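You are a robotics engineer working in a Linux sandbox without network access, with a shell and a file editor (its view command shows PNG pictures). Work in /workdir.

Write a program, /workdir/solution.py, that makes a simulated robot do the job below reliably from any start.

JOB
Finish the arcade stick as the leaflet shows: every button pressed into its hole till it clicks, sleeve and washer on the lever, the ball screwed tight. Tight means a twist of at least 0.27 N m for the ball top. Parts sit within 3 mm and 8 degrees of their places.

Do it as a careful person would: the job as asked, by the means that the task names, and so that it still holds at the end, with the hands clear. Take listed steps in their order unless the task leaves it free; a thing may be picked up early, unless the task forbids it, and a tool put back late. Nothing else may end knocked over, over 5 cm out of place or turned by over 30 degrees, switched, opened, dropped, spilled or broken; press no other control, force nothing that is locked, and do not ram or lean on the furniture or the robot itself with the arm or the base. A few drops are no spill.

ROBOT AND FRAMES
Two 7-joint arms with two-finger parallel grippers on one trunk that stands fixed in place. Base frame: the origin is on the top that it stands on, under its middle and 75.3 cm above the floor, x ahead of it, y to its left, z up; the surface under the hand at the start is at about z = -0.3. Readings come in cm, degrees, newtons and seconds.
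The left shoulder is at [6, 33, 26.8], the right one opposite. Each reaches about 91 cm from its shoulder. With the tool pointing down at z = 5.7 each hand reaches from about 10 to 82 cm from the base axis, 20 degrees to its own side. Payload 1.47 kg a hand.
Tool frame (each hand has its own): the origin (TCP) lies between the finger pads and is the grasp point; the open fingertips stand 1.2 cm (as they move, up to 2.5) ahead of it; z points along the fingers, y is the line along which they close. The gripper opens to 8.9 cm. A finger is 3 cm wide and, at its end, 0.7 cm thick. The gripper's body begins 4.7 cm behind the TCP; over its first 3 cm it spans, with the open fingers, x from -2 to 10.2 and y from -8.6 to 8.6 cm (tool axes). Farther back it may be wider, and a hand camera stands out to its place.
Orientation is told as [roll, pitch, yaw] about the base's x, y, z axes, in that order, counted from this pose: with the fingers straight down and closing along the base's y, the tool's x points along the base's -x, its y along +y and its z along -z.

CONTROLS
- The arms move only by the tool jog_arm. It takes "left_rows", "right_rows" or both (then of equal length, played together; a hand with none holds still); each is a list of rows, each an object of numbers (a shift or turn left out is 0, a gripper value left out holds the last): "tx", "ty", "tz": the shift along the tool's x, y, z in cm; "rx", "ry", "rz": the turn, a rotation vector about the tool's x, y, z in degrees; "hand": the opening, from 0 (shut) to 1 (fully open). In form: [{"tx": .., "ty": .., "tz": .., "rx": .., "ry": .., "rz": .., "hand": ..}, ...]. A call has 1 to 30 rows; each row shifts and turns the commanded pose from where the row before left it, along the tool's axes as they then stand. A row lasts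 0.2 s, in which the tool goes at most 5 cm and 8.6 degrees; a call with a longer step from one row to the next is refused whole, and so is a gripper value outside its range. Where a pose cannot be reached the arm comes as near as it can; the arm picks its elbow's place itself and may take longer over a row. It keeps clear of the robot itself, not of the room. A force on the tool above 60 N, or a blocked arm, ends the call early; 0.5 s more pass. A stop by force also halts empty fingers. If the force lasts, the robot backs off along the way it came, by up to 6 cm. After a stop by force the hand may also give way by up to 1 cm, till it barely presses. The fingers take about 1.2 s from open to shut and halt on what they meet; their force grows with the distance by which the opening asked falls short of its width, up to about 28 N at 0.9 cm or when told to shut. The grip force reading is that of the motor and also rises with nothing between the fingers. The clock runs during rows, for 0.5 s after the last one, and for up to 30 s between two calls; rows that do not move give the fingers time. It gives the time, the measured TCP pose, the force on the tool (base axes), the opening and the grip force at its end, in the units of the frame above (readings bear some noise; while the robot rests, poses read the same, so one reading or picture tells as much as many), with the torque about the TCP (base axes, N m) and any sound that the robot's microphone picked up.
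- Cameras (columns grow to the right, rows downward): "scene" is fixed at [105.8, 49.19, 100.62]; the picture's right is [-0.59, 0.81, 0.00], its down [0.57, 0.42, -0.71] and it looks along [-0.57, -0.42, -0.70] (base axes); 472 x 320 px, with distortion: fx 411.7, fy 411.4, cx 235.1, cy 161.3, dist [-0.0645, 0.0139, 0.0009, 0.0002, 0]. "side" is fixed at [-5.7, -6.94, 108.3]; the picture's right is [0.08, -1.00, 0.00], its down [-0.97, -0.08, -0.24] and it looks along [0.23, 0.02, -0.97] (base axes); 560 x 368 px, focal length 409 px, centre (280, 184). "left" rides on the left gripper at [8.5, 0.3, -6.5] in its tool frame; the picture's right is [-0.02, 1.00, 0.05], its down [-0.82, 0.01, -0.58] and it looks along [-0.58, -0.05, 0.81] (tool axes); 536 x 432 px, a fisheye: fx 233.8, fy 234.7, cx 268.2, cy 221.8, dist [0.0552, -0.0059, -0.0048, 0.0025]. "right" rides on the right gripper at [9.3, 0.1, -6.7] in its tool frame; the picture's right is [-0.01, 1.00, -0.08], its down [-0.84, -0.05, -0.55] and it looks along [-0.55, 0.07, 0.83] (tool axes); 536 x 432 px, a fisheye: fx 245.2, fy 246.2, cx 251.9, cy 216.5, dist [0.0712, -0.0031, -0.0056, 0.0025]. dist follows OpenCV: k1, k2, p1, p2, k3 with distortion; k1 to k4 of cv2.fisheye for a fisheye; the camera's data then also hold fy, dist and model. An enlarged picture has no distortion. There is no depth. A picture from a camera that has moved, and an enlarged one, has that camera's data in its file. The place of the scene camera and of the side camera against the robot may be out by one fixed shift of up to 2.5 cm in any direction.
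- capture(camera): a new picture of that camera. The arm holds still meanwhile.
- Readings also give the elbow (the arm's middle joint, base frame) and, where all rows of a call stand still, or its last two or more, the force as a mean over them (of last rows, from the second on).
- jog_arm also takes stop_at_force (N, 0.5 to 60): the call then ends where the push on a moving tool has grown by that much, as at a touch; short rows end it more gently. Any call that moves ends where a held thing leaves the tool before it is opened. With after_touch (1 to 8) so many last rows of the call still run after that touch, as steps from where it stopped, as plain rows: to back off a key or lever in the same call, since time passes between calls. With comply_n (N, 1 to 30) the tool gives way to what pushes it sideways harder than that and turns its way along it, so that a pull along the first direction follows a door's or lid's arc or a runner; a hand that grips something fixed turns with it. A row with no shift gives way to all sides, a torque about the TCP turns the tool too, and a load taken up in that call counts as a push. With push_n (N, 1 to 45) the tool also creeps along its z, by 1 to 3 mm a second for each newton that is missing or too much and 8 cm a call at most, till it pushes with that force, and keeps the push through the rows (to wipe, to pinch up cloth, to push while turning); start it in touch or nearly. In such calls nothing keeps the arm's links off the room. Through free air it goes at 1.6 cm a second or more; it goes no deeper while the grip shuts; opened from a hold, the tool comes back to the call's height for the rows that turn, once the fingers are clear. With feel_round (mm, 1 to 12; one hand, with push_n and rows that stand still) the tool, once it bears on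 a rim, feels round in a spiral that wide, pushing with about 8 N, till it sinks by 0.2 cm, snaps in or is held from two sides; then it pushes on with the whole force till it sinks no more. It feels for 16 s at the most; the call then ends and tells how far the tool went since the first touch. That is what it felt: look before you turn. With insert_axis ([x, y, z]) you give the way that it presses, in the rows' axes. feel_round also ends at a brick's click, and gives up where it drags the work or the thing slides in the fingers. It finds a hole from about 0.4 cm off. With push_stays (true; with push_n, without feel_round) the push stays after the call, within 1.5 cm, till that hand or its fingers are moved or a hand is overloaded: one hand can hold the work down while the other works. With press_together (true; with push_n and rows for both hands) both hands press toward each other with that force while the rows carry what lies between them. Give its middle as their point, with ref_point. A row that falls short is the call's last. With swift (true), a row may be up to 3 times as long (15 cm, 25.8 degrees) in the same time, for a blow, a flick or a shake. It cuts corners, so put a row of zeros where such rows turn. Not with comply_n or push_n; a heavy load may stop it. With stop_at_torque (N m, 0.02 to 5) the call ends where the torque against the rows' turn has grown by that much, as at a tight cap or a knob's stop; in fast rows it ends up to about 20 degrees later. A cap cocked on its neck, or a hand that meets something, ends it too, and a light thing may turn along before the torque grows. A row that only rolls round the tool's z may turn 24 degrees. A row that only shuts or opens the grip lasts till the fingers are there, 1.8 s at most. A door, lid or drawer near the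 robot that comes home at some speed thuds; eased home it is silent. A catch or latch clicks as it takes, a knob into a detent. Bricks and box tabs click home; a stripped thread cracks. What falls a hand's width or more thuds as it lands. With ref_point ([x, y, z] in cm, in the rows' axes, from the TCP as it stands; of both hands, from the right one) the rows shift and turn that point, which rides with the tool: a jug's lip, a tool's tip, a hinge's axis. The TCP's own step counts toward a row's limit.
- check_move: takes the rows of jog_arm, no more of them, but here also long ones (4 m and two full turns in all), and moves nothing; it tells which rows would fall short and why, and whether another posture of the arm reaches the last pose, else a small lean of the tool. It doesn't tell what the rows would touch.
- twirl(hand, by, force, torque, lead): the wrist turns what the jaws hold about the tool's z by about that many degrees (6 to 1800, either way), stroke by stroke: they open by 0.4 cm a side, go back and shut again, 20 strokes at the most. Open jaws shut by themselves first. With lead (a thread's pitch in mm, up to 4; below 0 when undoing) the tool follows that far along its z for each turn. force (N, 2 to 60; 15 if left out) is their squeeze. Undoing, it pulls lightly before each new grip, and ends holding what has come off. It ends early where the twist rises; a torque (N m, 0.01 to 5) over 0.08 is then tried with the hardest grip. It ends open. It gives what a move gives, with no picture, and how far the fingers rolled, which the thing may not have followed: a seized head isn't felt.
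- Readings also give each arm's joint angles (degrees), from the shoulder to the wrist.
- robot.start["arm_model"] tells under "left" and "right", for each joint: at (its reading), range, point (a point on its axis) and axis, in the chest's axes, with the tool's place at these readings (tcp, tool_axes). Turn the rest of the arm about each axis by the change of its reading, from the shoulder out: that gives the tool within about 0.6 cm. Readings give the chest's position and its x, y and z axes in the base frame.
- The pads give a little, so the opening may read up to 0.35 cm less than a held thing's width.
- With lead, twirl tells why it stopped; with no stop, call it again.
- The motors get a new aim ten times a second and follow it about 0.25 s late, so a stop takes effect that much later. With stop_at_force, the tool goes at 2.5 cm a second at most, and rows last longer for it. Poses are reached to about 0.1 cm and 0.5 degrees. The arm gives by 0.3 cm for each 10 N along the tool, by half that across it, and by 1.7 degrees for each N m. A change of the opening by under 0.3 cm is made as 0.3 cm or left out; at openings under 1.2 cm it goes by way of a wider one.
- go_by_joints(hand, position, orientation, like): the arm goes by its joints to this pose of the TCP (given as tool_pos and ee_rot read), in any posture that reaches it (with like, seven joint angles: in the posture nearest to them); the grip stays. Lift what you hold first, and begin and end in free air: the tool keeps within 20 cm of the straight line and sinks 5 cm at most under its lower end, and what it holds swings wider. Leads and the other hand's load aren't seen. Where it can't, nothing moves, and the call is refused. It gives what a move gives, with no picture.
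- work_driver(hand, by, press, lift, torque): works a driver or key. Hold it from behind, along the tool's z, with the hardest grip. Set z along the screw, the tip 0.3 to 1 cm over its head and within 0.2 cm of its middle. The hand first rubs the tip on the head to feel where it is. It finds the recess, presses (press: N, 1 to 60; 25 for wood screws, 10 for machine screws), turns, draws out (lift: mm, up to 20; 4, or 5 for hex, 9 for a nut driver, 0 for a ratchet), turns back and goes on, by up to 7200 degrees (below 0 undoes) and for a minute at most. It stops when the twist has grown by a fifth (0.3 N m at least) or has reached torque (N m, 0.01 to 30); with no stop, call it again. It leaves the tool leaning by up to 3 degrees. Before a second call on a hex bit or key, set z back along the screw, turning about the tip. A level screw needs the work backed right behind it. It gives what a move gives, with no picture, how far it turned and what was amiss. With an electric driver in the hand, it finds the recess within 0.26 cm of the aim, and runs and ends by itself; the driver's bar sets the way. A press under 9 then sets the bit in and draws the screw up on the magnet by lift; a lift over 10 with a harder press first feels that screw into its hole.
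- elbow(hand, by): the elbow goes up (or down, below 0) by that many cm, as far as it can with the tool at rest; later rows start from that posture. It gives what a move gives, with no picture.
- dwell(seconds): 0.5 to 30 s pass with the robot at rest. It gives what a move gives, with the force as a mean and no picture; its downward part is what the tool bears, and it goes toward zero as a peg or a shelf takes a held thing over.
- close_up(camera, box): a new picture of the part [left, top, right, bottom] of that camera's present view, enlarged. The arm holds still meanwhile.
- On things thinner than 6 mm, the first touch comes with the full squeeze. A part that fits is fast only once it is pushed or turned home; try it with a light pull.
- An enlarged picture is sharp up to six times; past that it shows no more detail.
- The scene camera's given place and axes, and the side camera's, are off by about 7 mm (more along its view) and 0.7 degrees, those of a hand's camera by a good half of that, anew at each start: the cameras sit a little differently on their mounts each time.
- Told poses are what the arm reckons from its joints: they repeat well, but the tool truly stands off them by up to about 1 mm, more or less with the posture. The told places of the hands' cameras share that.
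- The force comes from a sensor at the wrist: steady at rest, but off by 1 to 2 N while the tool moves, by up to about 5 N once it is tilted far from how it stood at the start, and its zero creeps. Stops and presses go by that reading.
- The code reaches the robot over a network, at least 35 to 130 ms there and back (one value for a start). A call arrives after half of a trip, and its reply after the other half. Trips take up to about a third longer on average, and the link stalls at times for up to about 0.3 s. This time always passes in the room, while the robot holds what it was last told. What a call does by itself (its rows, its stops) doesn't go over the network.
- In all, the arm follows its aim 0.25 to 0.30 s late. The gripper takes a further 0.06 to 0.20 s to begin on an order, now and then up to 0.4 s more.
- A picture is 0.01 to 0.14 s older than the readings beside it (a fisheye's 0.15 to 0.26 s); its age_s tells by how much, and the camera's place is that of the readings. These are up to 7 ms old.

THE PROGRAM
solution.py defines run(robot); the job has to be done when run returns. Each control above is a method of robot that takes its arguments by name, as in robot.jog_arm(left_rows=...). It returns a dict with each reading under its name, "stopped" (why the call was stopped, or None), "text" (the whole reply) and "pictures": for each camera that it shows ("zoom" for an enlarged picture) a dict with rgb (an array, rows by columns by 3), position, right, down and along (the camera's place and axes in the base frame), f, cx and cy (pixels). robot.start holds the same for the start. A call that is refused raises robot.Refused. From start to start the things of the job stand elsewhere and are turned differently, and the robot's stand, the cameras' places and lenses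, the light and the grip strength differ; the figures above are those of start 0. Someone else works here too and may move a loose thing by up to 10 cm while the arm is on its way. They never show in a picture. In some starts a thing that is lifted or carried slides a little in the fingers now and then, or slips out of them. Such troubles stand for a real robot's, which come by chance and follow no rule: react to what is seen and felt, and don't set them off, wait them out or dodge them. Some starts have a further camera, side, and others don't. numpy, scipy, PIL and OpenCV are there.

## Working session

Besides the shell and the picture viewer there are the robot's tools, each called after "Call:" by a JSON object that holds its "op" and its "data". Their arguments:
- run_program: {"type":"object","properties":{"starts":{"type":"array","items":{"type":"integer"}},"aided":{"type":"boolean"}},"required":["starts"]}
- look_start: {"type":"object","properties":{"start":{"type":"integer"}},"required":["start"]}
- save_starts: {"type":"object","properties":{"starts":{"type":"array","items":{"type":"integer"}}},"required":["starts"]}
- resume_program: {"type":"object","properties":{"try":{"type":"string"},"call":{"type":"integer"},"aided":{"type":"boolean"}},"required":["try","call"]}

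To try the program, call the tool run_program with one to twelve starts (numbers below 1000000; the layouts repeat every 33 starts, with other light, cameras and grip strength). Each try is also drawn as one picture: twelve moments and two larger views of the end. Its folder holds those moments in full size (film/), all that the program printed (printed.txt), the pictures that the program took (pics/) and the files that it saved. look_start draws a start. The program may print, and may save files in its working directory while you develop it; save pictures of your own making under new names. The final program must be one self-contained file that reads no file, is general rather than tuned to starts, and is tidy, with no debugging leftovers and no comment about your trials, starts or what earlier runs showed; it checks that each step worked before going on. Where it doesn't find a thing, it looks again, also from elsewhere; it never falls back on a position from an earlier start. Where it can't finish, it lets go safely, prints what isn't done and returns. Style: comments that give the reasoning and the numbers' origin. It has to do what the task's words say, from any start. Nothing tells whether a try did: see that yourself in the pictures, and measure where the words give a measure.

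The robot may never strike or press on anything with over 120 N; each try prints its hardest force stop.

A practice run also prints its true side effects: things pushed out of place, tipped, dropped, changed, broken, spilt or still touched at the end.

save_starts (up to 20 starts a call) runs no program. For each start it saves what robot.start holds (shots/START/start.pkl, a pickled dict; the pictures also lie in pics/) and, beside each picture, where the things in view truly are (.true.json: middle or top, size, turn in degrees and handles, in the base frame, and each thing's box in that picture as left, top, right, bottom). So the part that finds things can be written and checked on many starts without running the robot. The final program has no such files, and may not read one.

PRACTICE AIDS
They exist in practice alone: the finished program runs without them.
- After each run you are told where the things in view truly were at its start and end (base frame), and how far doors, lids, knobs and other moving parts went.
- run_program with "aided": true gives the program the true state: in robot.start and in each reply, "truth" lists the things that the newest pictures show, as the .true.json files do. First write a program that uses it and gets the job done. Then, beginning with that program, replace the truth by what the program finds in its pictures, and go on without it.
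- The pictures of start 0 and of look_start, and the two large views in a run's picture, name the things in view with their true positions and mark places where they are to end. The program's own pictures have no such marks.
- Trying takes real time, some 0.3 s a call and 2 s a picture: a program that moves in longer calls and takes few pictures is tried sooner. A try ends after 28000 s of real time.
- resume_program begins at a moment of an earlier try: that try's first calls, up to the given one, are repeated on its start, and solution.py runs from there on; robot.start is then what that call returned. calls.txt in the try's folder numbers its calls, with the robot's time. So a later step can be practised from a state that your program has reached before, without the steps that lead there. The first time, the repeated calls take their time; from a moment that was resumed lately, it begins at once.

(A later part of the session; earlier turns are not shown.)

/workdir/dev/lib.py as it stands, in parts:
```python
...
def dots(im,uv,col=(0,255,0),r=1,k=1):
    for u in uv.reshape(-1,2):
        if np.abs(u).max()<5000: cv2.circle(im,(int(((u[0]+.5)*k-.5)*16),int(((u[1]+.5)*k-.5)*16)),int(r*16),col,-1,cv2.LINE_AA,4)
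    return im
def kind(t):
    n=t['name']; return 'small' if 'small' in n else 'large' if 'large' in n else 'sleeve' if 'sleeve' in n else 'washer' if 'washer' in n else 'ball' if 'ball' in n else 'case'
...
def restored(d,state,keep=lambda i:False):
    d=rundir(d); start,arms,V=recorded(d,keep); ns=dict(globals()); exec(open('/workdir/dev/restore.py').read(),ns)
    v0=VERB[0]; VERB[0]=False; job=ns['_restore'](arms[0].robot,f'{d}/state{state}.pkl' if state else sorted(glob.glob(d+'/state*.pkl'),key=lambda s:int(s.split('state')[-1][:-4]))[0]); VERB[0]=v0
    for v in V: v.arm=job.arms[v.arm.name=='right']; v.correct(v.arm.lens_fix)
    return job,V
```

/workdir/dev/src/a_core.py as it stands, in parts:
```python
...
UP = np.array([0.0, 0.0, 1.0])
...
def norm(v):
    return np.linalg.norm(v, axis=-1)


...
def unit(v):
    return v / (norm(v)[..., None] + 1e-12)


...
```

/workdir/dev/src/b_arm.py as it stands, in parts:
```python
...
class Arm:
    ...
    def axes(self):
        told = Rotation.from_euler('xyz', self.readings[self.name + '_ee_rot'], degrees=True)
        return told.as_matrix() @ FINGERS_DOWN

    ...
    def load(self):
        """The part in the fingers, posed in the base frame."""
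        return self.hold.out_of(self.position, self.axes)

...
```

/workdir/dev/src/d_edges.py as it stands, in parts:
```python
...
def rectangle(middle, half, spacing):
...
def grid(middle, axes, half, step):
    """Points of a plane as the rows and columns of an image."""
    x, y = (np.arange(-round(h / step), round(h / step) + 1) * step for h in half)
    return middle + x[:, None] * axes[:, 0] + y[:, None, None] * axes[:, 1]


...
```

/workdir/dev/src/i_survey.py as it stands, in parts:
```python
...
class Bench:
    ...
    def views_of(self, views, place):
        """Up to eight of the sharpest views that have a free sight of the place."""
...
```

```bash
cd /workdir/dev; cat src/h_room.py src/c_view.py; cat hooks.py build.py ed.py; cat lib.py; cat sumlog.sh rng.sh; ls
```

```text
# ------------------------------------------------------------------------------------ free space

HEADROOM = 29  # the leaflet, 27 high, is the tallest thing on the bench


class Box:
    def __init__(self, middle, axes, half):
        self.middle, self.axes, self.half = np.array(middle), axes, np.array(half)

    def distance(self, points):
        over = np.abs((points - self.middle) @ self.axes) - self.half
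        return norm(np.maximum(over, 0)) + np.minimum(over.max(axis=-1), 0)


class Drum:
    def __init__(self, middle, axis, radius, height):
        self.middle, self.axis, self.half = np.array(middle), axis, np.array([radius, height / 2])

    def distance(self, points):
        offset = points - self.middle
        along = offset @ self.axis
        out = np.sqrt(np.maximum(np.einsum('...i,...i', offset, offset) - along * along, 0))
        a, b = out - self.half[0], np.abs(along) - self.half[1]
        return np.hypot(np.maximum(a, 0), np.maximum(b, 0)) + np.minimum(np.maximum(a, b), 0)


class Room:
    """What stands in the arms' way, and ways round it."""

    def __init__(self, arms):
        self.arms = arms
        self.table = 0.0
        # The robot's own stand: a pole between the arms and a plate under each.
        self.fixtures = [Drum((-3, 0, 50), UP, 3.5, 100), Drum((2, 0, 4), UP, 7, 10)]
        self.fixtures += [Box(arm.shoulder * (1, 1, 0) - UP, np.eye(3), (8.3, 8.3, 1)) for arm in arms]
        self.things = []   # whatever has solids(): the mat, the case, the leaflet and the parts
        self.clutter = None  # points on everything else, once the bench has been seen
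        self.random = np.random.default_rng(0)

    def add_clutter(self, points):
        """Takes whatever the points lie on to be solid right down to the table."""
        columns = np.vstack([points - drop * UP for drop in np.arange(0, HEADROOM, 1.5)])
        known = [] if self.clutter is None else [self.clutter.data]
        self.clutter = cKDTree(np.vstack([columns[columns[:, 2] > self.table], *known]))

    def clear(self, solids):
        """Forgets the points on these solids, which matching spreads up to 1.5 cm round them."""
        points = self.clutter.data
        away = np.min([solid.distance(points) for solid in solids], axis=0)
        self.clutter = cKDTree(points[away > 1.7])

    def add(self, thing):
        self.clear(thing.solids())
        self.things.append(thing)

    def distance(self, points, skip=(), floor=True):
        """How far the points are from the nearest thing; exact up to 10 cm."""
        nearest = points[..., 2] - self.table if floor else np.full(points.shape[:-1], 10.0)
        low, high = points.reshape(-1, 3).min(axis=0), points.reshape(-1, 3).max(axis=0)
        solids = [s for thing in self.things if thing not in skip for s in thing.solids()]
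        for solid in self.fixtures + solids:
            if norm(solid.middle - np.clip(solid.middle, low, high)) < norm(solid.half) + 10:
                nearest = np.minimum(nearest, solid.distance(points))
        if self.clutter is not None:
            nearest = np.minimum(nearest, self.clutter.query(points, distance_upper_bound=10)[0])
        return nearest

    def gaps(self, arm, joints, hand, skip=()):
        """For each posture: the gap of each ball of the hand, and the least gap of the arm.

        Things in skip are left out, and an arm in it counts as parked.
        """
        position, axes = arm.forward(joints)
        links = arm.arm_balls(joints)
        middles = np.concatenate([position[:, None] + rotate(axes[:, None], hand[:, :3]), links], 1)
        radii, count = np.append(hand[:, 3], ARM_BALLS[:, 4]), len(hand)
        gaps = np.full(middles.shape[:2], 10.0)
        for some in (slice(count), slice(count + ROOT.start, None)):
            gaps[:, some] = self.distance(middles[:, some], skip) - radii[some]
        gaps[:, count:][:, ROOT] *= 3  # it moves a third as far as the elbow, and needs less margin
        if self.clutter is None:
            gaps[:, :count] = np.minimum(gaps, middles[..., 2] - radii - HEADROOM)[:, :count]
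        # The robot stops short of itself, so 1.5 cm more is kept from its own parts.
        link = np.append(np.full(count, 7), ARM_BALLS[:, 0])
        others = [(link >= 3, ball[:3], ball[3]) for other in self.arms if other is not arm
                  for ball in other.balls(other in skip) if ball[3] > 1.35]
        own = [(link >= max(ball[0] + 3, 5), links[:, i, None], ball[4])
               for i, ball in enumerate(ARM_BALLS) if ball[0] <= 4]
        for some, middle, radius in others + own:
            apart = norm(middles[:, some] - middle) - radii[some] - radius - 1.5
            gaps[:, some] = np.minimum(gaps[:, some], apart)
        # The robot picks the elbow's place itself, so the arm's links are given 1 cm of doubt.
        return gaps[:, :count], gaps[:, count:].min(axis=1) - 1

    def gap(self, arm, joints):
        """The least gap of the arm, the hand and its load in each posture of a way."""
        hand = arm.hand_balls(arm.opening)
        if arm.hold:
            shape = arm.hold.shape
            hand = np.vstack([hand, [*arm.hold.middle, np.hypot(shape.radii, shape.heights).max()]])
        of_hand, of_arm = self.gaps(arm, joints, hand)
        # Someone may have moved a part, so the table counts as 2.5 cm higher everywhere.
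        position, axes = arm.forward(joints)
        over = position[:, 2:] + axes[:, 2] @ hand[:, :3].T - hand[:, 3] - self.table - 2.5
        return np.minimum(np.minimum(of_hand, over).min(axis=1), of_arm)

    def free_shoulders(self, leaflet, doubt):
        """Lets each joint 1 turn as far as it can without the housing meeting the leaflet."""
        firsts = np.arange(-120, 121, 2.0)
        for arm in self.arms:
            balls = arm.arm_balls(firsts[:, None] * np.eye(7)[0])[:, HOUSING]
            gaps = leaflet.solids()[0].distance(balls) - ARM_BALLS[HOUSING, 4] - doubt
            # Where it can't get past, it stays 1 cm away, on the side where it is.
            barred = firsts[(gaps < 1) & (gaps.min() < 0)]
            arm.sweep = firsts[[0, -1]]
            if len(barred) and arm.joints[0] > barred.min():
                arm.sweep[0] = barred.max()
            elif len(barred):
                arm.sweep[1] = barred.min()
            # On a far reach the upper arm sinks onto a near leaflet, unless the housing turns back.
            arm.swivels = [0, 28] if gaps.min() < 5 else [0]
            _log('sweep', arm.name, arm.joints[0], arm.sweep, gaps.min(), firsts[gaps.argmin()])  #dev

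    def waypoints(self, arm, start, goal):
        """Postures to go by: over both ends and between them, and some scattered round those."""
        position, axes = arm.forward(np.linspace(start, goal, 5))
        rises = np.array([3, 7, 13, 21, 31])[:, None, None] * UP
        position = (position + rises).reshape(-1, 3)
        axes = np.tile(axes, (len(rises), 1, 1))
        level = axes_from(-UP, axes[..., 1])
        scatter = self.random.normal(0, (8, 8, 2), (2,) + position.shape)
        joints, slack = arm.inverse(np.vstack([position, *(position + scatter)]),
                                    np.vstack([axes, axes, level]))
        joints = joints[slack > 8]
        return joints[self.gap(arm, joints) > 1] if len(joints) else joints

    def route(self, arm, goal):
        """The postures to pass, each straight in the joints from the last, or None."""
        start = arm.joints
        ends = np.array([start, goal])
        end_places, end_gaps = arm.forward(ends)[0], self.gap(arm, ends)

        def free(a, b):
            joints = np.linspace(a, b, int(np.max(np.abs(b - a) / (2, 2, 3, 2, 4, 4, 7))) + 2)
            # 2 cm is kept from everything, except that the ends may lie in tighter spots.
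            away = norm(arm.forward(joints)[0][:, None] - end_places)
            wanted = np.minimum((end_gaps - 0.2 + 0.15 * away).min(axis=1), 2)
            return np.all(self.gap(arm, joints) >= wanted)

        if free(start, goal):
            return [goal]
        nodes = np.vstack([ends, self.waypoints(arm, start, goal)])
        cost = np.abs((nodes[:, None] - nodes) * (1, 1, 1, 1, 1, 1, 0.5)).max(axis=2) + 15
        if arm.hold:  # what is carried low has no far way to fall
            height = arm.forward(nodes)[0][:, 2] - self.table
            cost *= np.maximum(height[:, None] + height, 1)
        cost[0, 1] = cost[1, 0] = 0
        checked = set()
        while True:  # take the cheapest path, strike out its first blocked leg, and try again
            towards = dijkstra(cost, indices=1, return_predecessors=True)[1]
            if towards[0] < 0:
                return None
            path = [0]
            while path[-1] != 1:
                a, b = path[-1], towards[path[-1]]
                if (a, b) not in checked and not free(nodes[a], nodes[b]):
                    cost[a, b] = cost[b, a] = 0
                    break
                checked.add((a, b))
                path.append(b)
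            else:
                return list(nodes[path[1:]])

    def travel(self, arm, goal):
        """Takes the arm to a posture, by its joints unless that is near."""
        route = self.route(arm, goal) or self.route(arm, goal)  # its waypoints are drawn anew
        if route is None:
            raise Trouble(f'no free way for the {arm.name} arm')
        for posture in route:
            if posture is not route[-1] or np.abs(posture - arm.joints).max() > 12:
                arm.swing(posture)
        arm.glide(*arm.forward(goal))

    def make_way(self, arm=None):
        """Parks the arms, all but the given one."""
        for other in self.arms:
            if other is not arm and norm(other.position - other.forward(other.parked)[0]) > 2:
                self.travel(other, other.parked)
# ------------------------------------------------------------------------------------ pictures

FIELD = 61  # the fisheyes' image circle ends a few degrees beyond this angle from their axis


def sample(image, pixels):
    """An image's values at any array of (column, row) places."""
    flat = pixels.reshape(-1, 2).astype(np.float32)
    padded = np.resize(flat, (len(flat) // 1024 + 1, 1024, 2))  # cv2 limits a map's sides
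    values = cv2.remap(image, padded, None, cv2.INTER_LINEAR)
    values = values.reshape((-1,) + image.shape[2:])[:len(flat)]
    return values.reshape(pixels.shape[:-1] + image.shape[2:]).astype(np.float32)


class Camera:
    """A hand's camera at one place, as a fisheye or enlarged."""

    def __init__(self, arm, picture=None):
        self.arm = arm
        if picture is None:
            picture = arm.optics
            self.told = arm.position + arm.axes @ arm.eye, arm.eye_axes @ arm.axes.T
        else:
            self.told = (np.array(picture['position']),
                         np.array([picture[k] for k in ('right', 'down', 'along')]))
        self.focal = np.array([picture['f'], picture.get('fy', picture['f'])])
        # The told centre counts from a pixel's corner, cv2 from its middle.
        self.centre = np.array([picture['cx'], picture['cy']]) - 0.5
        self.bend = picture['dist'] if picture.get('model') == 'fisheye' else None
        self.size = np.array(picture['rgb'].shape[1::-1])
        self.correct(arm.lens_fix)

    def correct(self, fix):
        self.eye = self.told[0] + fix[:3] @ self.told[1]
        self.rows = turn(fix[3:]) @ self.told[1]

    def project(self, points):
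        seen = (points - self.eye) @ self.rows.T
        if self.bend is None:
            return self.centre + self.focal * seen[..., :2] / np.maximum(seen[..., 2:], 1e-3)
        off = np.arctan2(norm(seen[..., :2]), seen[..., 2])
        bent = off * np.polyval([*self.bend[::-1], 1], off * off)
        return self.centre + self.focal * unit(seen[..., :2]) * bent[..., None]

    def detail(self, point):
        """Pixels to a cm at that point."""
        depth = norm(point - self.eye) if self.bend is not None else (point - self.eye) @ self.rows[2]
        return self.focal[0] / np.maximum(depth, 1e-3)

    def open_pixels(self, balls):
        """255 where the picture shows the room, 0 outside the image circle and behind balls."""
        mask = np.zeros(self.size[::-1], np.uint8)
        rim = self.eye + turn([0, FIELD, 0]) @ UP @ self.rows
        radius = norm(self.project(rim) - self.centre)
        cv2.circle(mask, self.centre.astype(int), int(radius), 255, -1)
        sight = balls[:, :3] - self.eye
        near = (angle(sight, self.rows[2]) < 75) & (norm(sight) > 1.5 * balls[:, 3])
        ring = heading(np.arange(0, 360, 30))
        for ball, frame in zip(balls[near], axes_along(sight[near])):
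            outline = self.project(ball[:3] + (1.15 * ball[3] + 0.08) * ring @ frame.T)
            if np.abs(outline).max() < 3e4:
                cv2.fillConvexPoly(mask, outline.astype(np.int32), 0)
        mask[[0, -1]] = mask[:, [0, -1]] = 0
        return cv2.erode(mask, np.ones((5, 5), np.uint8))


class View(Camera):
    """A picture, lightly smoothed, with the robot's own parts masked out."""

    def __init__(self, arm, picture, balls):
        super().__init__(arm, picture)
        # Sixteen steps to a grey level keep what the smoothing gains in dark parts.
        self.image = cv2.GaussianBlur(picture['rgb'].astype(np.uint16) * 16, (0, 0), 0.9)
        self.mask = self.open_pixels(balls)
        steps = np.diff(self.image[::4, ::2].astype(np.float32), axis=1) / 16
        shown = self.mask[::4, 2::2] > 0
        # Most of a picture is plain, so the median step between pixels is its grain.
        self.grain = max(np.median(norm(steps)[shown]), 0.5) if shown.any() else 1.0

    def colours(self, points):
        return sample(self.image, self.project(points)) / 16

    def shows(self, points):
        return sample(self.mask, self.project(points)) > 254


# ---- dev hooks
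import pickle as _pk, time as _tm, traceback as _tb
_run = run
_LOG = open('log.txt', 'w')
def _log(*a):
    print('[%d]' % len(_Rec.calls), *[np.round(np.float64(x), 2).tolist() if isinstance(x, (np.ndarray, float, np.floating)) else x for x in a], file=_LOG, flush=True)
def _true(part, axes=np.eye(3)):
    T = [t for t in (_Rec.truth or []) if part.shape.name.split()[0] in t['name']]
    if not T: return ''
    t = min(T, key=lambda t: norm(part.middle - t['centre']))
    return 'ERR %s tilt %.0f/%d' % (np.round((part.middle - t['centre']) @ axes, 2).tolist(), part.tilt, t['tilt'])
def _dump(job):
    b = job.bench
    _pk.dump(dict(case=(b.case.middle, b.case.axes, b.case.scale), mat=b.mat.__dict__, leaf=b.leaflet.__dict__, col=b.colours, table=b.room.table, cl=b.room.clutter.data,
                  parts=[(p.shape.name, p.middle, p.axis, p.colour) for p in b.parts], filled=[s.name for s in b.case.filled], sweep=[a.sweep for a in b.arms], fix=[a.lens_fix for a in b.arms],
                  readings={k: v for k, v in b.arms[0].readings.items() if k.startswith(('left_', 'right_'))}), open('state%d.pkl' % len(_Rec.calls), 'wb'))
class _Rec:
    calls = []; truth = {}
    def __init__(s, robot):
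        s._r = robot; s.start = robot.start; s.Refused = robot.Refused; s._f = open('rec.pkl', 'wb')
        _pk.dump({k: v for k, v in robot.start.items() if k != 'pictures'}, s._f); _Rec.truth = robot.start.get('truth')
    def __getattr__(s, name):
        def call(**k):
            t = _tm.time(); where = [f.name for f in _tb.extract_stack()[-9:-1]]
            try: r = getattr(s._r, name)(**k)
            except s.Refused as e:
                _Rec.calls.append(name); _pk.dump((name, k, str(e), 0, where), s._f); _log('REFUSED', name, str(e)[:150]); raise
            _Rec.calls.append(name)
            if len(_Rec.calls) > 1500: raise RuntimeError('too many calls')
            d = dict(r); d['pictures'] = {c: dict(p, rgb=cv2.imencode('.png', p['rgb'], [cv2.IMWRITE_PNG_COMPRESSION, 1])[1]) for c, p in r.get('pictures', {}).items()}
            _pk.dump((name, k, d, _tm.time() - t, where), s._f); s._f.flush()
            if r.get('truth'): _Rec.truth = r['truth']
            extra = [l for l in r['text'].split('\n') if name not in ('capture', 'close_up') and not l.startswith(('left_', 'right_', 'chest', 'time_s', 'stopped', 'left joints', 'right joints', 'fingers', 'strokes', 'hardest', 'stops so far', 'the left tool went', 'the right tool went')) and l != 'heard: snap']
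            if extra or (r.get('stopped') and 'as was asked' not in r['stopped'] and 'it sank' not in r['stopped']): _log('  <', name, r.get('time_s'), (r.get('stopped') or '')[:120], extra)
            return r
        return call
def run(robot):
    t = _tm.time(); c = _tm.process_time()
    try: _run(_Rec(robot))
    except Exception: _log(_tb.format_exc()); print('CRASH', _tb.format_exc()[-300:])
    _log('real', _tm.time() - t, 'cpu', _tm.process_time() - c)
import sys,glob,re
def source(final=False,extra=None):
    s='\n\n'.join(open(f).read() for f in sorted(glob.glob('/workdir/dev/src/*.py')))
    if extra: s+='\n\n'+open(extra).read()
    if final: s=''.join(l for l in s.splitlines(True) if not l.rstrip().endswith('#dev'))
    return s
if __name__=='__main__':
    final='final' in sys.argv; extra=[a for a in sys.argv[1:] if a.endswith('.py')]
    s=source(final,extra[0] if extra else None)
    if not final: s+=open('/workdir/dev/hooks.py').read()
    compile(s,'solution.py','exec'); open('/workdir/solution.py','w').write(s); print(s.count('\n'),'lines')
def sub(f,a,b,n=1):
    f='/workdir/dev/src/'+[x for x in __import__('os').listdir('/workdir/dev/src') if x.startswith(f+'_')][0] if len(f)==1 else f
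    s=open(f).read(); assert s.count(a)>=1,(f,a); assert n==0 or s.count(a)==1,('many',f,a); open(f,'w').write(s.replace(a,b))
def cut(f,a,b,new):
    """replace from a up to (not including) b; b=None: to the end"""
    f='/workdir/dev/src/'+[x for x in __import__('os').listdir('/workdir/dev/src') if x.startswith(f+'_')][0] if len(f)==1 else f
    s=open(f).read(); assert s.count(a)==1,(s.count(a),f,a); i=s.index(a); j=len(s) if b is None else s.index(b,i+1); open(f,'w').write(s[:i]+new+s[j:])
import sys,time,pickle,glob,os; sys.path.insert(0,'/workdir/dev')
import build,linecache
from truth import load; from mont import mont
def module(extra=None):
    src=build.source(extra=extra); fn='/tmp/sol_%d.py'%os.getpid(); linecache.cache[fn]=(len(src),None,src.splitlines(True),fn); return compile(src,fn,'exec')
exec(module(os.environ.get('EXTRA')))
np.set_printoptions(precision=2,suppress=True,linewidth=170)
VERB=[True]
def _log(*a):
    if VERB[0]: print(*[np.round(np.float64(x),2).tolist() if isinstance(x,(np.ndarray,float,np.floating)) else x for x in a])
class Mock:
    class Refused(Exception): pass
    def __init__(s,i):
        s.start,T=load(i); s.start['truth']=T; s.st=dict(s.start); s.A={n:Arm(s,n,s.st) for n in('left','right')}; s.n=[]
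    def capture(s,camera): return s.start
    def close_up(s,camera,box): s.n.append('z'); return None
    def put(s,n,q):
        p,R=s.A[n].forward(q); s.st[n+'_tool_pos']=p; s.st[n+'_ee_rot']=Rotation.from_matrix(R@FINGERS_DOWN).as_euler('xyz',degrees=True); s.st[n+'_joint angles']=q
        return dict(s.st,stopped=None,text='')
    def go_by_joints(s,hand,position,orientation,like): s.n.append('g'); return s.put(hand,np.array(like))
    def jog_arm(s,**k):
        n='left' if 'left_rows' in k else 'right'; a=s.A[n]; p,R=a.position,a.axes; s.n.append('j')
        for w in k[n+'_rows']:
            p=p+R@[w.get(x,0) for x in('tx','ty','tz')]; R=R@turn([w.get(x,0) for x in('rx','ry','rz')])
            if 'hand' in w: s.st[n+'_grip_width']=w['hand']*8.9
        return s.put(n,a.inverse(p,R)[0])
def records(d):
    f=open(d+'/rec.pkl','rb'); start=pickle.load(f); L=[]
    try:
        while True: L.append(pickle.load(f))
    except (EOFError,pickle.UnpicklingError): pass
    return start,L
def decode(r): return dict(r,pictures={c:dict(p,rgb=cv2.imdecode(p['rgb'],1)) for c,p in r['pictures'].items()})
def rundir(n): return sorted(glob.glob(f'/workdir/runs/*_start{n}'))[-1] if not os.path.isdir(str(n)) else n
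def recorded(d,keep=lambda i:True):
    start,L=records(rundir(d)); st=dict(start)
    class R:
        def capture(s,camera): return decode([l for l in L if l[0]=='capture' and l[1]['camera']==camera][0][2])
    R.start=start; A={n:Arm(R(),n,st) for n in('left','right')}; V=[]
    for i,(name,k,r,dt,where) in enumerate(L):
        if isinstance(r,str): continue
        if name in('capture','close_up'):
            if i<2 or not keep(i+1): continue
            v=View(A[k['camera']],list(decode(r)['pictures'].values())[0],np.vstack([a.balls() for a in A.values()])); v.call=i+1; v.truth=r.get('truth'); v.where=where; v.tool=v.arm.position,v.arm.axes,v.arm.opening; V.append(v)
        else: st.update(r)
    return start,list(A.values()),V
def bgr(v,gain=1): return np.clip(v.image[...,::-1]/16.*gain,0,255).astype('u1').copy()
def dots(im,uv,col=(0,255,0),r=1,k=1):
    for u in uv.reshape(-1,2):
        if np.abs(u).max()<5000: cv2.circle(im,(int(((u[0]+.5)*k-.5)*16),int(((u[1]+.5)*k-.5)*16)),int(r*16),col,-1,cv2.LINE_AA,4)
    return im
def kind(t):
    n=t['name']; return 'small' if 'small' in n else 'large' if 'large' in n else 'sleeve' if 'sleeve' in n else 'washer' if 'washer' in n else 'ball' if 'ball' in n else 'case'
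def crop(v,p,parts=(),half=2.6,px=200,gain=1.2):
    fr=axes_from(p-v.eye,-UP+1e-3); st=2*half/px; g=grid(p,fr,(half,half),st); im=np.clip(v.colours(g)[...,::-1]*gain,0,255).astype('u1').copy(); im[~v.shows(g),1]//=2
    for q in parts:
        P=q.middle+q.shape.outline_from(v.eye-q.middle,q.axis)[0]; r=(P-v.eye)@fr; dots(im,r[:,:2]/r[:,2:]*norm(p-v.eye)/st+g.shape[0]//2,(255,255,0),.8)
    return im
def _true(*a): return ''
def _dump(*a): pass
def restored(d,state,keep=lambda i:False):
    d=rundir(d); start,arms,V=recorded(d,keep); ns=dict(globals()); exec(open('/workdir/dev/restore.py').read(),ns)
    v0=VERB[0]; VERB[0]=False; job=ns['_restore'](arms[0].robot,f'{d}/state{state}.pkl' if state else sorted(glob.glob(d+'/state*.pkl'),key=lambda s:int(s.split('state')[-1][:-4]))[0]); VERB[0]=v0
    for v in V: v.arm=job.arms[v.arm.name=='right']; v.correct(v.arm.lens_fix)
    return job,V
#!/bin/bash
for n in "$@"; do d=$(ls -d /workdir/runs/*_start$n | tail -1); echo "== $n ($((n%33))) done $(grep -c DONE $d/log.txt) clicks $(grep -c 'press True' $d/log.txt) felt $(grep -c 'lowered 0.5' $d/log.txt)"; grep -E 'TROUBLE|  <|real|NO PLAN|REPLAN|SLID|PUT|Error|File|REFUSED|CLOSER|SHOWN|press False|\] twirl' $d/log.txt | grep -v '< twirl.*rose to the torque' | sed 's/the twist at the wrist rose to the torque asked for/TIGHT/' | cut -c1-${W:-140} | head -${N:-22}; done
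rng () 
{ 
    awk -F'[][]' -v a=$2 -v b=$3 '$2>=a && $2<=b' $(ls -d ../runs/*_start$1 | tail -1)/log.txt | grep -v '   not \| push \| case 0' | cut -c1-150
}
armfit.py
ba0.py
base0.py
build.py
ed.py
exp_survey.py
hooks.py
lib.py
m.png
m2.png
mont.py
p1.py
p2.py
p3.py
p4.py
p5.py
pics.py
restore.py
rng.sh
show.py
src
sumlog.sh
t1.py
t2.py
t3.py
t_bench.py
t_cal.py
t_case.py
t_cloud.py
t_j.py
t_leaf.py
t_lean.py
t_lean2.py
t_mock.py
t_parts.py
t_plan.py
t_prof.py
t_seat.py
t_thread.py
truth.py
x1.py
x3.npy
x3b.npy
```

```bash
cd /workdir/dev; cat src/g_parts.py
```

```text
# ------------------------------------------------------------------------------------ the parts


class Shape:
    """A kind of part.  All are round: profile is (radius, height) from the foot to the top.

    rings are edges within the silhouette: (radius, height, brighter side as for find_edges).
    waist is the height of its widest place, where the fingers take it.
    """

    def __init__(self, name, scale, profile, rings, waist):
        self.name, self.kind = name, name.split()[-1]
        self.two_way = len(profile) == 2  # a plain tube may go on with either end up
        self.radii, heights = np.transpose(profile) * scale
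        self.radius, self.height = self.radii.max(), heights[-1]
        self.heights = heights - self.height / 2
        self.waist = waist * scale - self.height / 2
        self.rings = [(r * scale, h * scale - self.height / 2, side) for r, h, side in rings]

    def depth(self, axis):
        """How far the lowest point lies under the middle."""
        cos = axis[..., 2, None]
        return np.max(self.radii * np.sqrt(np.abs(1 - cos * cos)) - self.heights * cos, axis=-1)

    def contains(self, points):
        bound = np.interp(points[..., 2], self.heights, self.radii, left=0, right=0)
        return norm(points[..., :2]) < bound - 0.004

    @functools.lru_cache(maxsize=4096)
    def outline(self, slant, distance):
        """Points, tangents and brighter sides, seen from slant degrees off the axis towards x."""
        def hoop(radius, height):
            return circle(height * 1.002 * UP, radius, int(np.pi * radius / spacing + 2) * 2)

        def unhidden(points, start):
            """Whether the lines of sight miss the part, from start in front of the points on."""
            lines = np.arange(start, 3.7, 0.05)[:, None, None] * unit(eye - points)
            return ~self.contains(points + lines).any(axis=0)

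        eye, spacing = distance * turn([0, slant, 0]) @ UP, self.radius / 15 + 0.06
        profile = list(zip(self.radii, self.heights))
        lines = [hoop(*corner) for corner in profile]
        for (r0, h0), (r1, h1) in itertools.pairwise(profile):
            # Between two hoops, the silhouette is the line where the sight grazes the cone.
            cos = (r0 + (eye[2] - h0) * (r1 - r0) / (h1 - h0)) / max(eye[0], 1e-6)
            for sign in (1, -1) if abs(cos) < 1 else ():
                spoke = heading(sign * np.degrees(np.arccos(cos)))
                a, b = r0 * spoke + h0 * UP, r1 * spoke + h1 * UP
                points = np.linspace(a, b, 2 * round(norm(b - a) / spacing) + 1)[1::2]
                lines.append((points, np.broadcast_to(unit(b - a), points.shape)))
        points, tangents = join(lines)
        tangents = tangents * np.sign(dot(np.cross(tangents, eye - points), points))[:, None]
        pieces = [(points, tangents, np.zeros(len(points)), unhidden(points, -3.625))]
        for radius, height, side in self.rings:
            if height * eye[2] > 0:  # it lies on the end that faces the eye
                points, tangents = hoop(radius, height)
                pieces.append((points, tangents * np.sign(height), np.full(len(points), side),
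                               unhidden(points, 0.125)))
        points, tangents, brighter, shown = join(pieces)
        return points[shown], tangents[shown], brighter[shown]

    def outline_from(self, sight, axis):
        """The outline round the part's middle, as an eye that far off sees it."""
        slant = round(float(angle(sight, axis)))
        points, tangents, brighter = self.outline(slant, 1.5 ** round(np.log(norm(sight)) / np.log(1.5)))
        frame = axes_from(axis, np.cross(axis, sight) + 1e-9)
        return points @ frame.T, tangents @ frame.T, brighter


FLANGE_HEIGHT = 1.84  # from a button's foot to the underside of its flange
BALL_RADIUS, BALL_CENTRE = 1.665, 1.515  # the centre's height over the flat that has the thread
# The tilt of a part on its side: a button rests on its flange and foot, the washer on some edge.
LYING = {'button': 84, 'sleeve': 90, 'washer': 20, 'ball': 57}


def kit_shapes(scale):
    def button(name, body, flange, cap):
        profile = [(body - 0.15, 0), (body, 0.15), (body, FLANGE_HEIGHT - 0.01),
                   (flange, FLANGE_HEIGHT), (flange, 1.98), (flange - 0.06, 2.05), (cap, 2.06),
                   (cap, 2.35), (cap - 0.18, 2.49), (cap / 2, 2.53), (0.1, 2.55)]
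        return Shape(name, scale, profile, [(cap + 0.04, 2.065, 1), (body - 0.15, 0, 0)], 1.92)

    def tube(name, outer, inner, height, brighter):
        rings = [(inner, 0, brighter), (inner, height, brighter)]
        return Shape(name, scale, [(outer, 0), (outer, height)], rings, height / 2)

    globe = [(BALL_RADIUS * sin, BALL_CENTRE - BALL_RADIUS * cos)
             for cos, sin, _ in heading(np.linspace(24.5, 176, 15))]
    shapes = [button('small button', 1.10, 1.275, 0.89), button('large button', 1.38, 1.56, 1.17),
              tube('sleeve', 0.61, 0.455, 2.24, 1), tube('washer', 1.79, 0.65, 0.15, -1),
              Shape('ball', scale, globe, [], BALL_CENTRE)]
    return {shape.name: shape for shape in shapes}


class Part:
    """A part's middle and the way that its top points."""

    def __init__(self, shape, middle, axis=UP, colour=None):
        self.shape, self.middle, self.axis, self.colour = shape, middle, axis, colour
        self.score = 0.0

    def out_of(self, position, axes):
        """The part in the outer frame, if it is posed in a frame that has this pose."""
        return Part(self.shape, position + axes @ self.middle, axes @ self.axis, self.colour)

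    def into(self, position, axes):
        return self.out_of(-position @ axes, axes.T)

    def turned_to(self, axis):
        """The part with another axis, turned about its waist."""
        middle = self.middle + self.shape.waist * (self.axis - axis)
        return Part(self.shape, middle, axis, self.colour)

    @property
    def tilt(self):
        return angle(self.axis, UP)

    @property
    def foot(self):
        return self.middle - self.shape.height / 2 * self.axis

    @property
    def by_ends(self):
        """Of a hold: whether the fingers close along the part's axis."""
        return abs(self.axis[1]) > 0.9

    @property
    def width(self):
        """Of a hold: how far it keeps the fingers apart."""
        return self.shape.height if self.by_ends else 2 * self.shape.radius

    def solids(self):
        """Drums round the lower four fifths and round the rest, which may be narrower."""
        shape = self.shape
        top = shape.radii[shape.heights > 0.31 * shape.height].max()
        return [Drum(self.middle - 0.095 * shape.height * self.axis, self.axis, shape.radius, 0.81 * shape.height),
                Drum(self.middle, self.axis, top, shape.height)]

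    def seen_colour(self, views):
        spots = [self.middle + 0.6 * self.shape.outline_from(view.eye - self.middle, self.axis)[0] for view in views]
        return median_colour(views, spots)

    def find_thread(self, views):
        """Turns a ball's axis to its dark threaded hole, if that shows; True if so."""
        ways = directions(np.arange(0, 150, 3), 3)
        frames, centre = axes_along(ways), self.middle + self.shape.waist * self.axis
        # The hole is 0.2 of the flat's height in radius; one ring of samples lies in it, one round it.
        flat = norm(centre - self.foot)
        rings = [centre + flat * rotate(frames[:, None], circle(UP, r, 16)[0]) for r in (0.1, 0.33)]
        total = facing = 0
        for view in views:
            inside, outside = (view.colours(ring) for ring in rings)
            # The ball is vivid and the fingers are not; they may hide a fifth of the outer ring.
            vivid = np.sort(np.ptp(outside, axis=-1))[:, 3]
            weight = angle(ways, view.eye - centre) < 62
            total += weight * np.maximum(1 - (inside.max(axis=-1).mean(axis=1) + 5) / (vivid + 5), 0)
            facing += weight
        darkness = total / (facing + 0.3)
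        _log('thread', darkness.max(), ways[darkness.argmax()])  #dev
        if darkness.max() > 0.25:
            self.axis = -unit(np.maximum(darkness - 0.7 * darkness.max(), 0) @ ways)
            self.middle = centre - self.shape.waist * self.axis
        return darkness.max() > 0.25

    def fit(self, views, reaches, doubts=(0.5, 0.5, 0.5, 15, 15), axes=np.eye(3), floor=-np.inf):
        """Fits the pose to the views.  The score is the share of the outline that lies on edges.

        doubts tell how far it may be off along the three axes, and turned about their x and y.
        What lies under the height floor is hidden.
        """
        drift, sideways = np.zeros(5), axes_from(self.axis, axes[:, 1] + 1e-6)[:, :2]
        if self.shape.kind == 'ball':  # its outline hardly tells its axis
            doubts = [*doubts[:3], 0.01, 0.01]
        for reach in reaches:
            equations = []
            for index, view in enumerate(views):
                spokes, tangents, brighter = self.shape.outline_from(view.eye - self.middle, self.axis)
                points = self.middle + spokes
                normals, offsets, weights = find_edges(view, points, tangents, reach, brighter)
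                rows = np.hstack([normals @ axes, np.radians(np.cross(spokes, normals)) @ sideways])
                shown = view.shows(points) & (points[:, 2] > floor)
                equations.append((rows, offsets, weights * shown, shown, np.full(len(rows), index)))
            rows, offsets, weights, shown, source = join(equations)
            step = solve(rows, offsets, weights, reach / 3, doubts, drift)
            drift += step
            self.middle = self.middle + axes @ step[:3]
            self.axis = turn(sideways @ step[3:]) @ self.axis
        # Each view's place is off by up to a mm or two, so each may shift the outline a little.
        shares = []
        for own in (source == index for index in range(len(views))):
            left = (offsets - rows @ step)[own]
            left -= rows[own, :3] @ solve(rows[own, :3], left, weights[own], 0.05, [0.05] * 3)
            shares.append(np.sum(weights[own] / (1 + (left / 0.04) ** 4)) / max(shown[own].sum(), 20))
        self.score = np.mean(np.sort(shares)[len(shares) // 4:])  # a quarter may be hidden
        return self.score


class Seat:
    """Where one part belongs.

    Heights are those of the part's foot over the panel: at mouth it meets the seat, at home it
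    ends, and at any of releases, best first, it is in far enough to be let go.  It then drops to
    within play of home.
    """
    HEIGHTS = {'button': (0, -FLANGE_HEIGHT, (-0.7, -0.5), 1.4),
               'sleeve': (LEVER_HEIGHT, 0, (0.3, 1.2, 2.2), 0.35),
               'washer': (LEVER_HEIGHT, 0, (1.0, 1.7), 0.35),
               'ball': (LEVER_HEIGHT, 2.27, (2.7,), 0.7)}

    def __init__(self, name, case, shape, place, colour=None):
        self.name, self.case, self.shape, self.place, self.colour = name, case, shape, place, colour
        self.mouth, self.home, self.releases, self.play = self.HEIGHTS[shape.kind]

    def pose(self, height):
        return Part(self.shape, self.case.at(self.place + height * UP) + self.shape.height / 2 * UP)

    def takes(self, hold):
        """Whether the part can be fitted in this hold.  The ball has to turn about the tool's z."""
        lean = 180 - hold.tilt
        if self.shape.kind == 'ball':
            return lean < 5 and abs(hold.middle[0]) < 0.25
        return lean < 33 or self.shape.kind != 'button'


def edge_field(view, plane):
    """The edges on a plane: the direction, doubled so that sides don't matter, and 0 to 1 for size."""
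    slope = gradient(view.colours(plane) @ OPPONENT.astype(np.float32))
    pixels = min(norm(plane[0, 1] - plane[0, 0]) * view.detail(plane.mean(axis=(0, 1))), 2)
    doubled = np.sum(slope * slope, axis=-1)
    return doubled / (np.abs(doubled) + (1.6 * view.grain * pixels) ** 2) * view.shows(plane)


def round_spots(views, middle, half, heights):
    """Places that have edges all round them in every view, best first, and their scores.

    Coloured parts score over 100, white ones 80, the sleeve 20 to 60.
    """
    step = 0.15
    offsets = grid(0, np.eye(3), (2.1, 2.1), step) @ (1, 1j, 0)
    places = np.array([grid(np.append(middle[:2], z), np.eye(3), half, 2 * step) for z in heights])
    total, seen = np.zeros(places.shape[:3] + (2,)), np.zeros(places.shape[:3] + (1,))
    level = np.mean(heights)
    for view in views:
        row, column = np.nonzero(view.shows(places[len(heights) // 2, ::4, ::4]))
        if len(row) < 9:
            continue
        window = np.s_[:, 4 * row.min():4 * row.max() + 2, 4 * column.min():4 * column.max() + 2]
        low, high = places[window][0, 0, 0, :2], places[window][0, -1, -1, :2]
        plane = grid(np.append((low + high) / 2, level), np.eye(3), (high - low) / 2 + 2.5, step)
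        field, answers = edge_field(view, plane), []
        for inner, outer in ((0.4, 1.2), (1.1, 1.9)):
            # Round a part the edges face its middle.  A straight edge does so in part, but unlike
            # them it has a mean direction, which is taken off.
            ring = ((np.abs(offsets) > inner) & (np.abs(offsets) < outer)) / (np.abs(offsets) + step)
            facing = fftconvolve(field, ring * np.exp(-2j * np.angle(offsets)), 'same').real
            answers.append(facing - 0.5 * np.abs(fftconvolve(field, ring, 'same')))
        rays = places[window] - view.eye
        onto = view.eye + rays * (level - view.eye[2]) / rays[..., 2:]
        shown = view.shows(places[window])[..., None]
        total[window] += shown * sample(np.dstack(answers), (onto - plane[0, 0])[..., :2] / step)
        seen[window] += shown
    score = np.max(total / (seen + 0.5), axis=-1)
    best = score.max(axis=0)
    row, column = np.nonzero((best == ndimage.maximum_filter(best, 7)) & (best > 10))
    order = np.argsort(-best[row, column])
    return places[score.argmax(axis=0)[row, column], row, column][order], best[row, column][order]


def directions(tilts, apart):
    """Unit vectors at these tilts from the vertical, about so many degrees apart."""
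    rings = [(tilt, max(round(360 * np.sin(tilt) / apart), 1)) for tilt in np.radians(tilts)]
    return np.vstack([circle(np.cos(tilt) * UP, np.sin(tilt), count)[0] for tilt, count in rings])


class Spot:
    """The edges round one place in several views, to try poses of parts against."""
    STEP, HALF = 0.08, 56  # in cm and in pixels: room for the largest part at the farthest shift

    def __init__(self, views, place, roundness=0):
        self.views, self.place, self.roundness = views, place, roundness
        self.frames = [axes_along(place - view.eye) for view in views]
        planes = [grid(place, frame, [self.STEP * self.HALF] * 2, self.STEP) for frame in self.frames]
        self.fields = [blur(edge_field(*pair), 1.2).astype(np.complex64).ravel() for pair in zip(views, planes)]

    def guesses(self, parts, shifts, count):
        """The best of these parts, each moved by the shift that suits it best."""
        shifts = np.reshape(shifts, (-1, 3))
        scores, stride = np.zeros((len(parts), len(shifts))), (1, 2 * self.HALF + 1)
        for view, frame, field in zip(self.views, self.frames, self.fields):
            moves = np.round(shifts @ frame[:, :2] / self.STEP + self.HALF).astype(int) @ stride
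            for score, part in zip(scores, parts):
                spokes, tangents, _ = part.shape.outline_from(view.eye - self.place, part.axis)
                seen = (part.middle + spokes - view.eye) @ frame
                pixels = seen[:, :2] / seen[:, 2:] * norm(view.eye - self.place) / self.STEP
                wanted = -np.exp(-2j * np.angle(tangents @ frame @ (1, 1j, 0))).astype(np.complex64)
                found = field.take(moves[:, None] + np.round(pixels).astype(int) @ stride, mode='clip')
                score += (found @ wanted).real / len(pixels)
        return [parts[i].out_of(shifts[scores[i].argmax()], np.eye(3))
                for i in np.argsort(-scores.max(axis=1))[:count]]
```

```bash
cd /workdir/dev; export OMP_NUM_THREADS=1; cat restore.py; cat src/f_bench.py | sed -n 1,110p; cat truth.py; ls ../runs | tail -12; df -h /workdir | tail -1
```

```text
def _restore(robot, path):
    import pickle
    d = pickle.load(open(path, 'rb')); job = Job(robot); b = job.bench
    b.case.middle, b.case.axes, b.case.scale = d['case']; b.mat = Mat.__new__(Mat); b.mat.__dict__ = d['mat']; b.leaflet = Leaflet.__new__(Leaflet); b.leaflet.__dict__ = d['leaf']
    b.colours = d['col']; b.room.table = d['table']; b.room.clutter = cKDTree(d['cl']); b.shapes = kit_shapes(b.case.scale); b.room.things = [b.mat, b.case, b.leaflet]
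    b.room.things += [Part(b.shapes[nm], mi, ax, c) for nm, mi, ax, c in d['parts']]
    for a, s, f in zip(b.arms, d['sweep'], d['fix']): a.sweep, a.lens_fix = s, f
    b.room.free_shoulders(b.leaflet, 0)
    for n, row in enumerate(('small', 'upper', 'lower')):
        shape = b.shapes['large button' if n else 'small button']
        job.steps.append([Seat(f'{row} button {i % 4 + 1}', b.case, shape, HOLES[i], b.colours[i]) for i in range(4 * n, 4 * n + 4)])
    for name in ('sleeve', 'washer', 'ball'): job.steps.append([Seat(name, b.case, b.shapes[name], LEVER)])
    job.seats = {s.name: s for st in job.steps for s in st}
    b.case.filled = [job.seats[n] for n in d['filled']]; job.done = list(b.case.filled)
    return job
# ------------------------------------------------------------------------------------ the bench


def stereo(first, second):
    """Points in space from two views that differ by a shift.

    Both are redrawn so that each row is a plane through the two eyes and each column an angle
    within it.  A point then lies in the same row of both, the farther apart the nearer it is.
    """
    step, span = 1 / 220, 112  # about a fisheye's pixel, in radians; enough for things 16 cm away
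    shift = second.eye - first.eye
    columns, rows = np.arange(-1.15 - span * step, 1.15, step), np.arange(-1.25, 1.25, step)
    within, about = np.meshgrid(columns, rows)
    rays = np.dstack([np.cos(within) * np.sin(about), np.cos(within) * np.cos(about), np.sin(within)])
    rays = rays @ axes_from(shift, -UP).T
    images = [view.colours(view.eye + rays) for view in (first, second)]
    matcher = cv2.StereoSGBM_create(0, span, 5, P1=200, P2=1200, disp12MaxDiff=1, uniquenessRatio=15,
                                    speckleWindowSize=30, speckleRange=2)
    apart = matcher.compute(*(image.astype(np.uint8) for image in images)) / 16 * step
    slope = gradient(images[0])
    # Only an edge that crosses the rows tells its shift.
    good = (norm(slope.real) > np.maximum(1.3 * first.grain, 0.5 * norm(slope.imag))) & (apart > 10 * step)
    ranges = norm(shift) * np.cos(within - apart)[good] / np.sin(apart[good])
    points = first.eye + ranges[:, None] * rays[good]
    return points[first.shows(points) & second.shows(points)]


def standing_points(pairs, table):
    """Points on whatever stands on the bench, on which several pairs of views agree."""
    clouds = [stereo(*pair) for pair in pairs]
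    clouds = [cloud[cloud[:, 2] > table + 2] for cloud in clouds]
    points = np.vstack([np.zeros((0, 3)), *clouds])
    votes = sum(cKDTree(cloud).query(points, distance_upper_bound=0.6)[0] < 1 for cloud in clouds)
    # Stray matches crowd just over the table, while few views reach up to the tall things.
    agreed = votes >= np.where(points[:, 2] > table + 8, 2, 3)
    return np.unique(np.round(points[agreed] * 2), axis=0) / 2


class Mat:
    """The mat under the case.  Its tan border is redder than its grey-green face."""

    def __init__(self, views, case):
        self.half = MAT_HALF * case.scale
        points, tangents = rectangle(0, self.half - 0.2, 0.3)
        turns = turn(np.arange(0, 180, 0.5)[:, None] * UP)
        plane = grid(np.append(case.middle[:2], case.foot), np.eye(3), (48, 48), 0.3)
        score, best, self.middle = match(
            views, plane, [(points @ t.T, tangents @ t.T, np.ones(len(points))) for t in turns],
            lambda colours: 400 * np.log((colours[..., 0] + 20) / (colours[..., 1] + 20)))
        self.axes = turns[best]
        _log('mat', score, self.middle, best / 2)  #dev
        if score < 0.2:  # it scores about 0.6
            raise Trouble('the mat is not in sight')

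    def solids(self):
        return [Box(self.middle - UP, self.axes, np.append(self.half, 1))]

    def inset(self, points):
        """How far the points lie inside the mat's edge."""
        return np.min(self.half - np.abs((points - self.middle) @ self.axes[:, :2]), axis=-1)


class Leaflet:
    """The leaflet on its sloping stand; x runs to the reader's right, y up the page."""
    WIDTH, LENGTH = 43, 31.2  # an A3 page and its board

    def __init__(self, cloud, table, random):
        tall = cloud[cloud[:, 2] > table + 8]  # over the case and the other low things
        if len(tall) < 300:
            raise Trouble('the leaflet is not in sight')
        a, b, c = tall[random.integers(len(tall), size=(3, 500))]
        normals = unit(np.cross(b - a, c - a))
        members = np.abs(tall @ normals.T - dot(a, normals)) < 0.5
        sloping = (np.abs(normals[:, 2]) > 0.2) & (np.abs(normals[:, 2]) < 0.9)
        page = tall[members[:, np.argmax(members.sum(axis=0) * sloping)]]
        for _ in range(3):
            middle = page.mean(axis=0)
            normal = np.linalg.svd(page - middle, full_matrices=False)[2][2]
            page = tall[np.abs((tall - middle) @ normal) < 0.7]
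            page = page[cKDTree(page).query_ball_point(page, 5, return_length=True) > 60]
        self.axes = axes_from(normal * np.sign(normal[2]), UP)
        low, high = np.percentile((page - middle) @ self.axes[:, :2], [0.2, 99.8], axis=0)
        low[1] = (table - middle[2]) / self.axes[2, 1]
        # What is missing of its width, as a blank or hidden end, may be on either side.
        low[0], high[0] = min(low[0], high[0] - self.WIDTH), max(high[0], low[0] + self.WIDTH)
        high[1] = max(high[1], low[1] + self.LENGTH)  # its top margin is blank too
        self.middle, self.half = middle + self.axes[:, :2] @ (low + high) / 2, (high - low) / 2
        _log('leaflet', len(tall), len(page), self.middle, self.half, self.axes[:, 2])  #dev

    def solids(self):
        """The board, and the narrower prop behind it."""
        return [Box(self.middle - depth * self.axes[:, 2], self.axes, np.append(self.half - less, depth))
                for less, depth in ((0, 0.7), (4, 7))]

    def read_colours(self, views):
        """Each hole's colour in the drawing "from above".

        The drawing shows the finished panel at about 0.4 of its size.
        """
        points, tangents, brighter = panel_outline([True] * len(HOLES))
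        scales = np.arange(0.3, 0.5, 0.005)
        page = grid(self.middle, self.axes, self.half, 0.1)
        views = [view for view in views if angle(view.eye - self.middle, self.axes[:, 2]) < 60]
        for view in sorted(views, key=lambda view: -view.shows(page[:100:8, ::8]).sum())[:12]:
            score, best, middle = match([view], page, [(scale * points, tangents, brighter) for scale in scales])
            _log('plan', score, scales[best], (middle - self.middle) @ self.axes)  #dev
            dots = np.array([middle + scales[best] * circle(hole, 0.45, 8)[0] @ self.axes.T for hole in HOLES])
            if score > 0.55 and view.shows(dots).all():  # it scores 0.8, the other drawings under 0.3
                return np.array([median_colour([view], [points]) for points in dots])
        raise Trouble('the leaflet could not be read')
import json,glob,pickle,numpy as np
def load(i):
    s=pickle.load(open(f'/workdir/shots/{i}/start.pkl','rb'))
    T={}
    for c in s['pictures']:
        t=json.load(open(f'/workdir/shots/{i}/pics/000_{c}.true.json'))
        for th in t['things']: T[(th['name'],tuple(th['centre']))]=th
    return s,list(T.values())
022_start66
022_start91
023_start123
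024_start156
024_start35
024_start37
024_start40
024_start43
024_start59
024_start60
024_start80
024_start94
/dev/vda        252G  8.3G   73G  11% /
```

```bash
cd /workdir/dev; export OMP_NUM_THREADS=1; cat > t1.py <<'E'
from lib import *
for i in range(33):
    s,T=load(i); c=[t for t in T if kind(t)=='case' and 'stick' in t['name'] or 'case' in t['name']]
    P=[t for t in T if kind(t)!='case']
    if i==0: print([t['name'] for t in T])
    c=np.array(c[0]['centre']); d=np.array([t['centre'] for t in P])-c
    out=unit(c*(1,1,0)); a=d@out; b=d@np.cross(UP,out)
    print(i,len(P),c.round(),'out %.0f..%.0f  side %.0f..%.0f'%(a.min(),a.max(),b.min(),b.max()),'min base dist %.0f'%min(norm(np.array(t['centre'][:2])-(6,33*sg)) for t in P for sg in(1,-1)))
E
python3 t1.py
cat > t2.py <<'E'
from lib import *
ims=[]
for n in (59,60,35,40):
    job,V=restored(n,0,lambda i:i<190); b=job.bench
    V=[v for v in V if 'tour' in v.where and v.bend is None and 'take_stock' not in v.where]
    g=grid(np.append(b.case.middle[:2],b.room.table+1.3),np.eye(3),(52,52),2)
    t=time.time(); c=np.array([[len(b.views_of(V,p)) for p in r] for r in g[::2,::2]]); print(n,len(V),time.time()-t)
    im=cv2.resize(cv2.applyColorMap((c*31).astype('u1'),cv2.COLORMAP_JET),None,fx=16,fy=16,interpolation=cv2.INTER_NEAREST)
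    px=lambda p:(np.array(p)[...,:2]-g[0,0,:2])*4+8
    dots(im,px(b.mat.middle+rectangle(0,b.mat.half,1)[0]@b.mat.axes.T),(255,255,255))
    dots(im,px([t['centre'] for t in load(n%33)[1]]),(255,255,255),5); dots(im,px([a.shoulder for a in b.arms]),(0,0,0),25)
    dots(im,px(b.leaflet.middle+rectangle(0,b.leaflet.half,1)[0]@b.leaflet.axes.T),(255,0,255))
    ims.append(im)
cv2.imwrite('m.png',np.vstack([np.hstack(ims[:2]),np.hstack(ims[2:])]))
E
python3 t2.py
```

```text
['arcade stick case', 'shaft sleeve', 'dust washer', 'large red pushbutton', 'large yellow pushbutton', 'large green pushbutton', 'large blue pushbutton', 'large blue pushbutton', 'large red pushbutton', 'large yellow pushbutton', 'large green pushbutton', 'small white pushbutton', 'small orange pushbutton', 'small orange pushbutton', 'small white pushbutton', 'ball top']
0 15 [33. -3.  5.] out -19..22  side -33..40 min base dist 13
1 15 [46. 28.  4.] out -19..24  side -35..29 min base dist 12
2 15 [54.  0.  4.] out -20..22  side -33..38 min base dist 28
3 15 [53.  6.  4.] out -17..19  side -35..36 min base dist 35
4 15 [46. -5.  4.] out -19..24  side -35..35 min base dist 18
5 15 [60. 15.  4.] out -19..16  side -36..36 min base dist 32
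6 15 [52. -4.  4.] out -19..22  side -34..25 min base dist 26
7 15 [55. -7.  4.] out -19..20  side -36..37 min base dist 28
8 15 [ 42. -25.   4.] out -17..20  side -37..35 min base dist 11
9 15 [49.  8.  4.] out -27..21  side -33..28 min base dist 24
10 15 [ 38. -23.   4.] out -16..28  side -37..34 min base dist 11
11 15 [52.  5.  4.] out -14..25  side -33..29 min base dist 38
12 15 [54.  9.  4.] out -16..23  side -37..36 min base dist 31
13 15 [42. 33.  5.] out -16..19  side -33..34 min base dist 17
14 15 [ 42. -20.   4.] out -13..24  side -32..31 min base dist 16
15 15 [56.  6.  4.] out -19..20  side -30..37 min base dist 35
16 15 [ 33. -16.   4.] out -22..28  side -37..36 min base dist 20
17 15 [45. -2.  4.] out -21..20  side -35..39 min base dist 16
18 15 [57.  9.  4.] out -18..22  side -34..32 min base dist 35
19 15 [51.  2.  4.] out -18..24  side -34..35 min base dist 28
20 15 [58.  3.  5.] out -13..21  side -28..33 min base dist 39
21 15 [52.  5.  4.] out -18..20  side -35..37 min base dist 31
22 15 [58. 11.  5.] out -18..18  side -37..31 min base dist 30
23 15 [53.  8.  4.] out -10..21  side -31..38 min base dist 37
24 15 [45. 10.  4.] out -18..23  side -32..34 min base dist 21
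25 15 [51.  9.  4.] out -14..28  side -28..30 min base dist 26
26 15 [ 42. -19.   5.] out -20..21  side -37..24 min base dist 12
27 15 [49. 11.  4.] out -19..25  side -39..27 min base dist 25
28 15 [44. 23.  4.] out -13..13  side -34..38 min base dist 20
29 15 [50. -0.  4.] out -22..23  side -36..34 min base dist 22
30 15 [54. 16.  5.] out -13..21  side -32..33 min base dist 31
31 15 [52. 25.  4.] out -12..18  side -33..34 min base dist 26
32 15 [50. 16.  4.] out -14..21  side -37..34 min base dist 33
59 100 5.069322347640991
60 78 3.8562376499176025
35 77 3.7698116302490234
40 79 3.98561954498291
```

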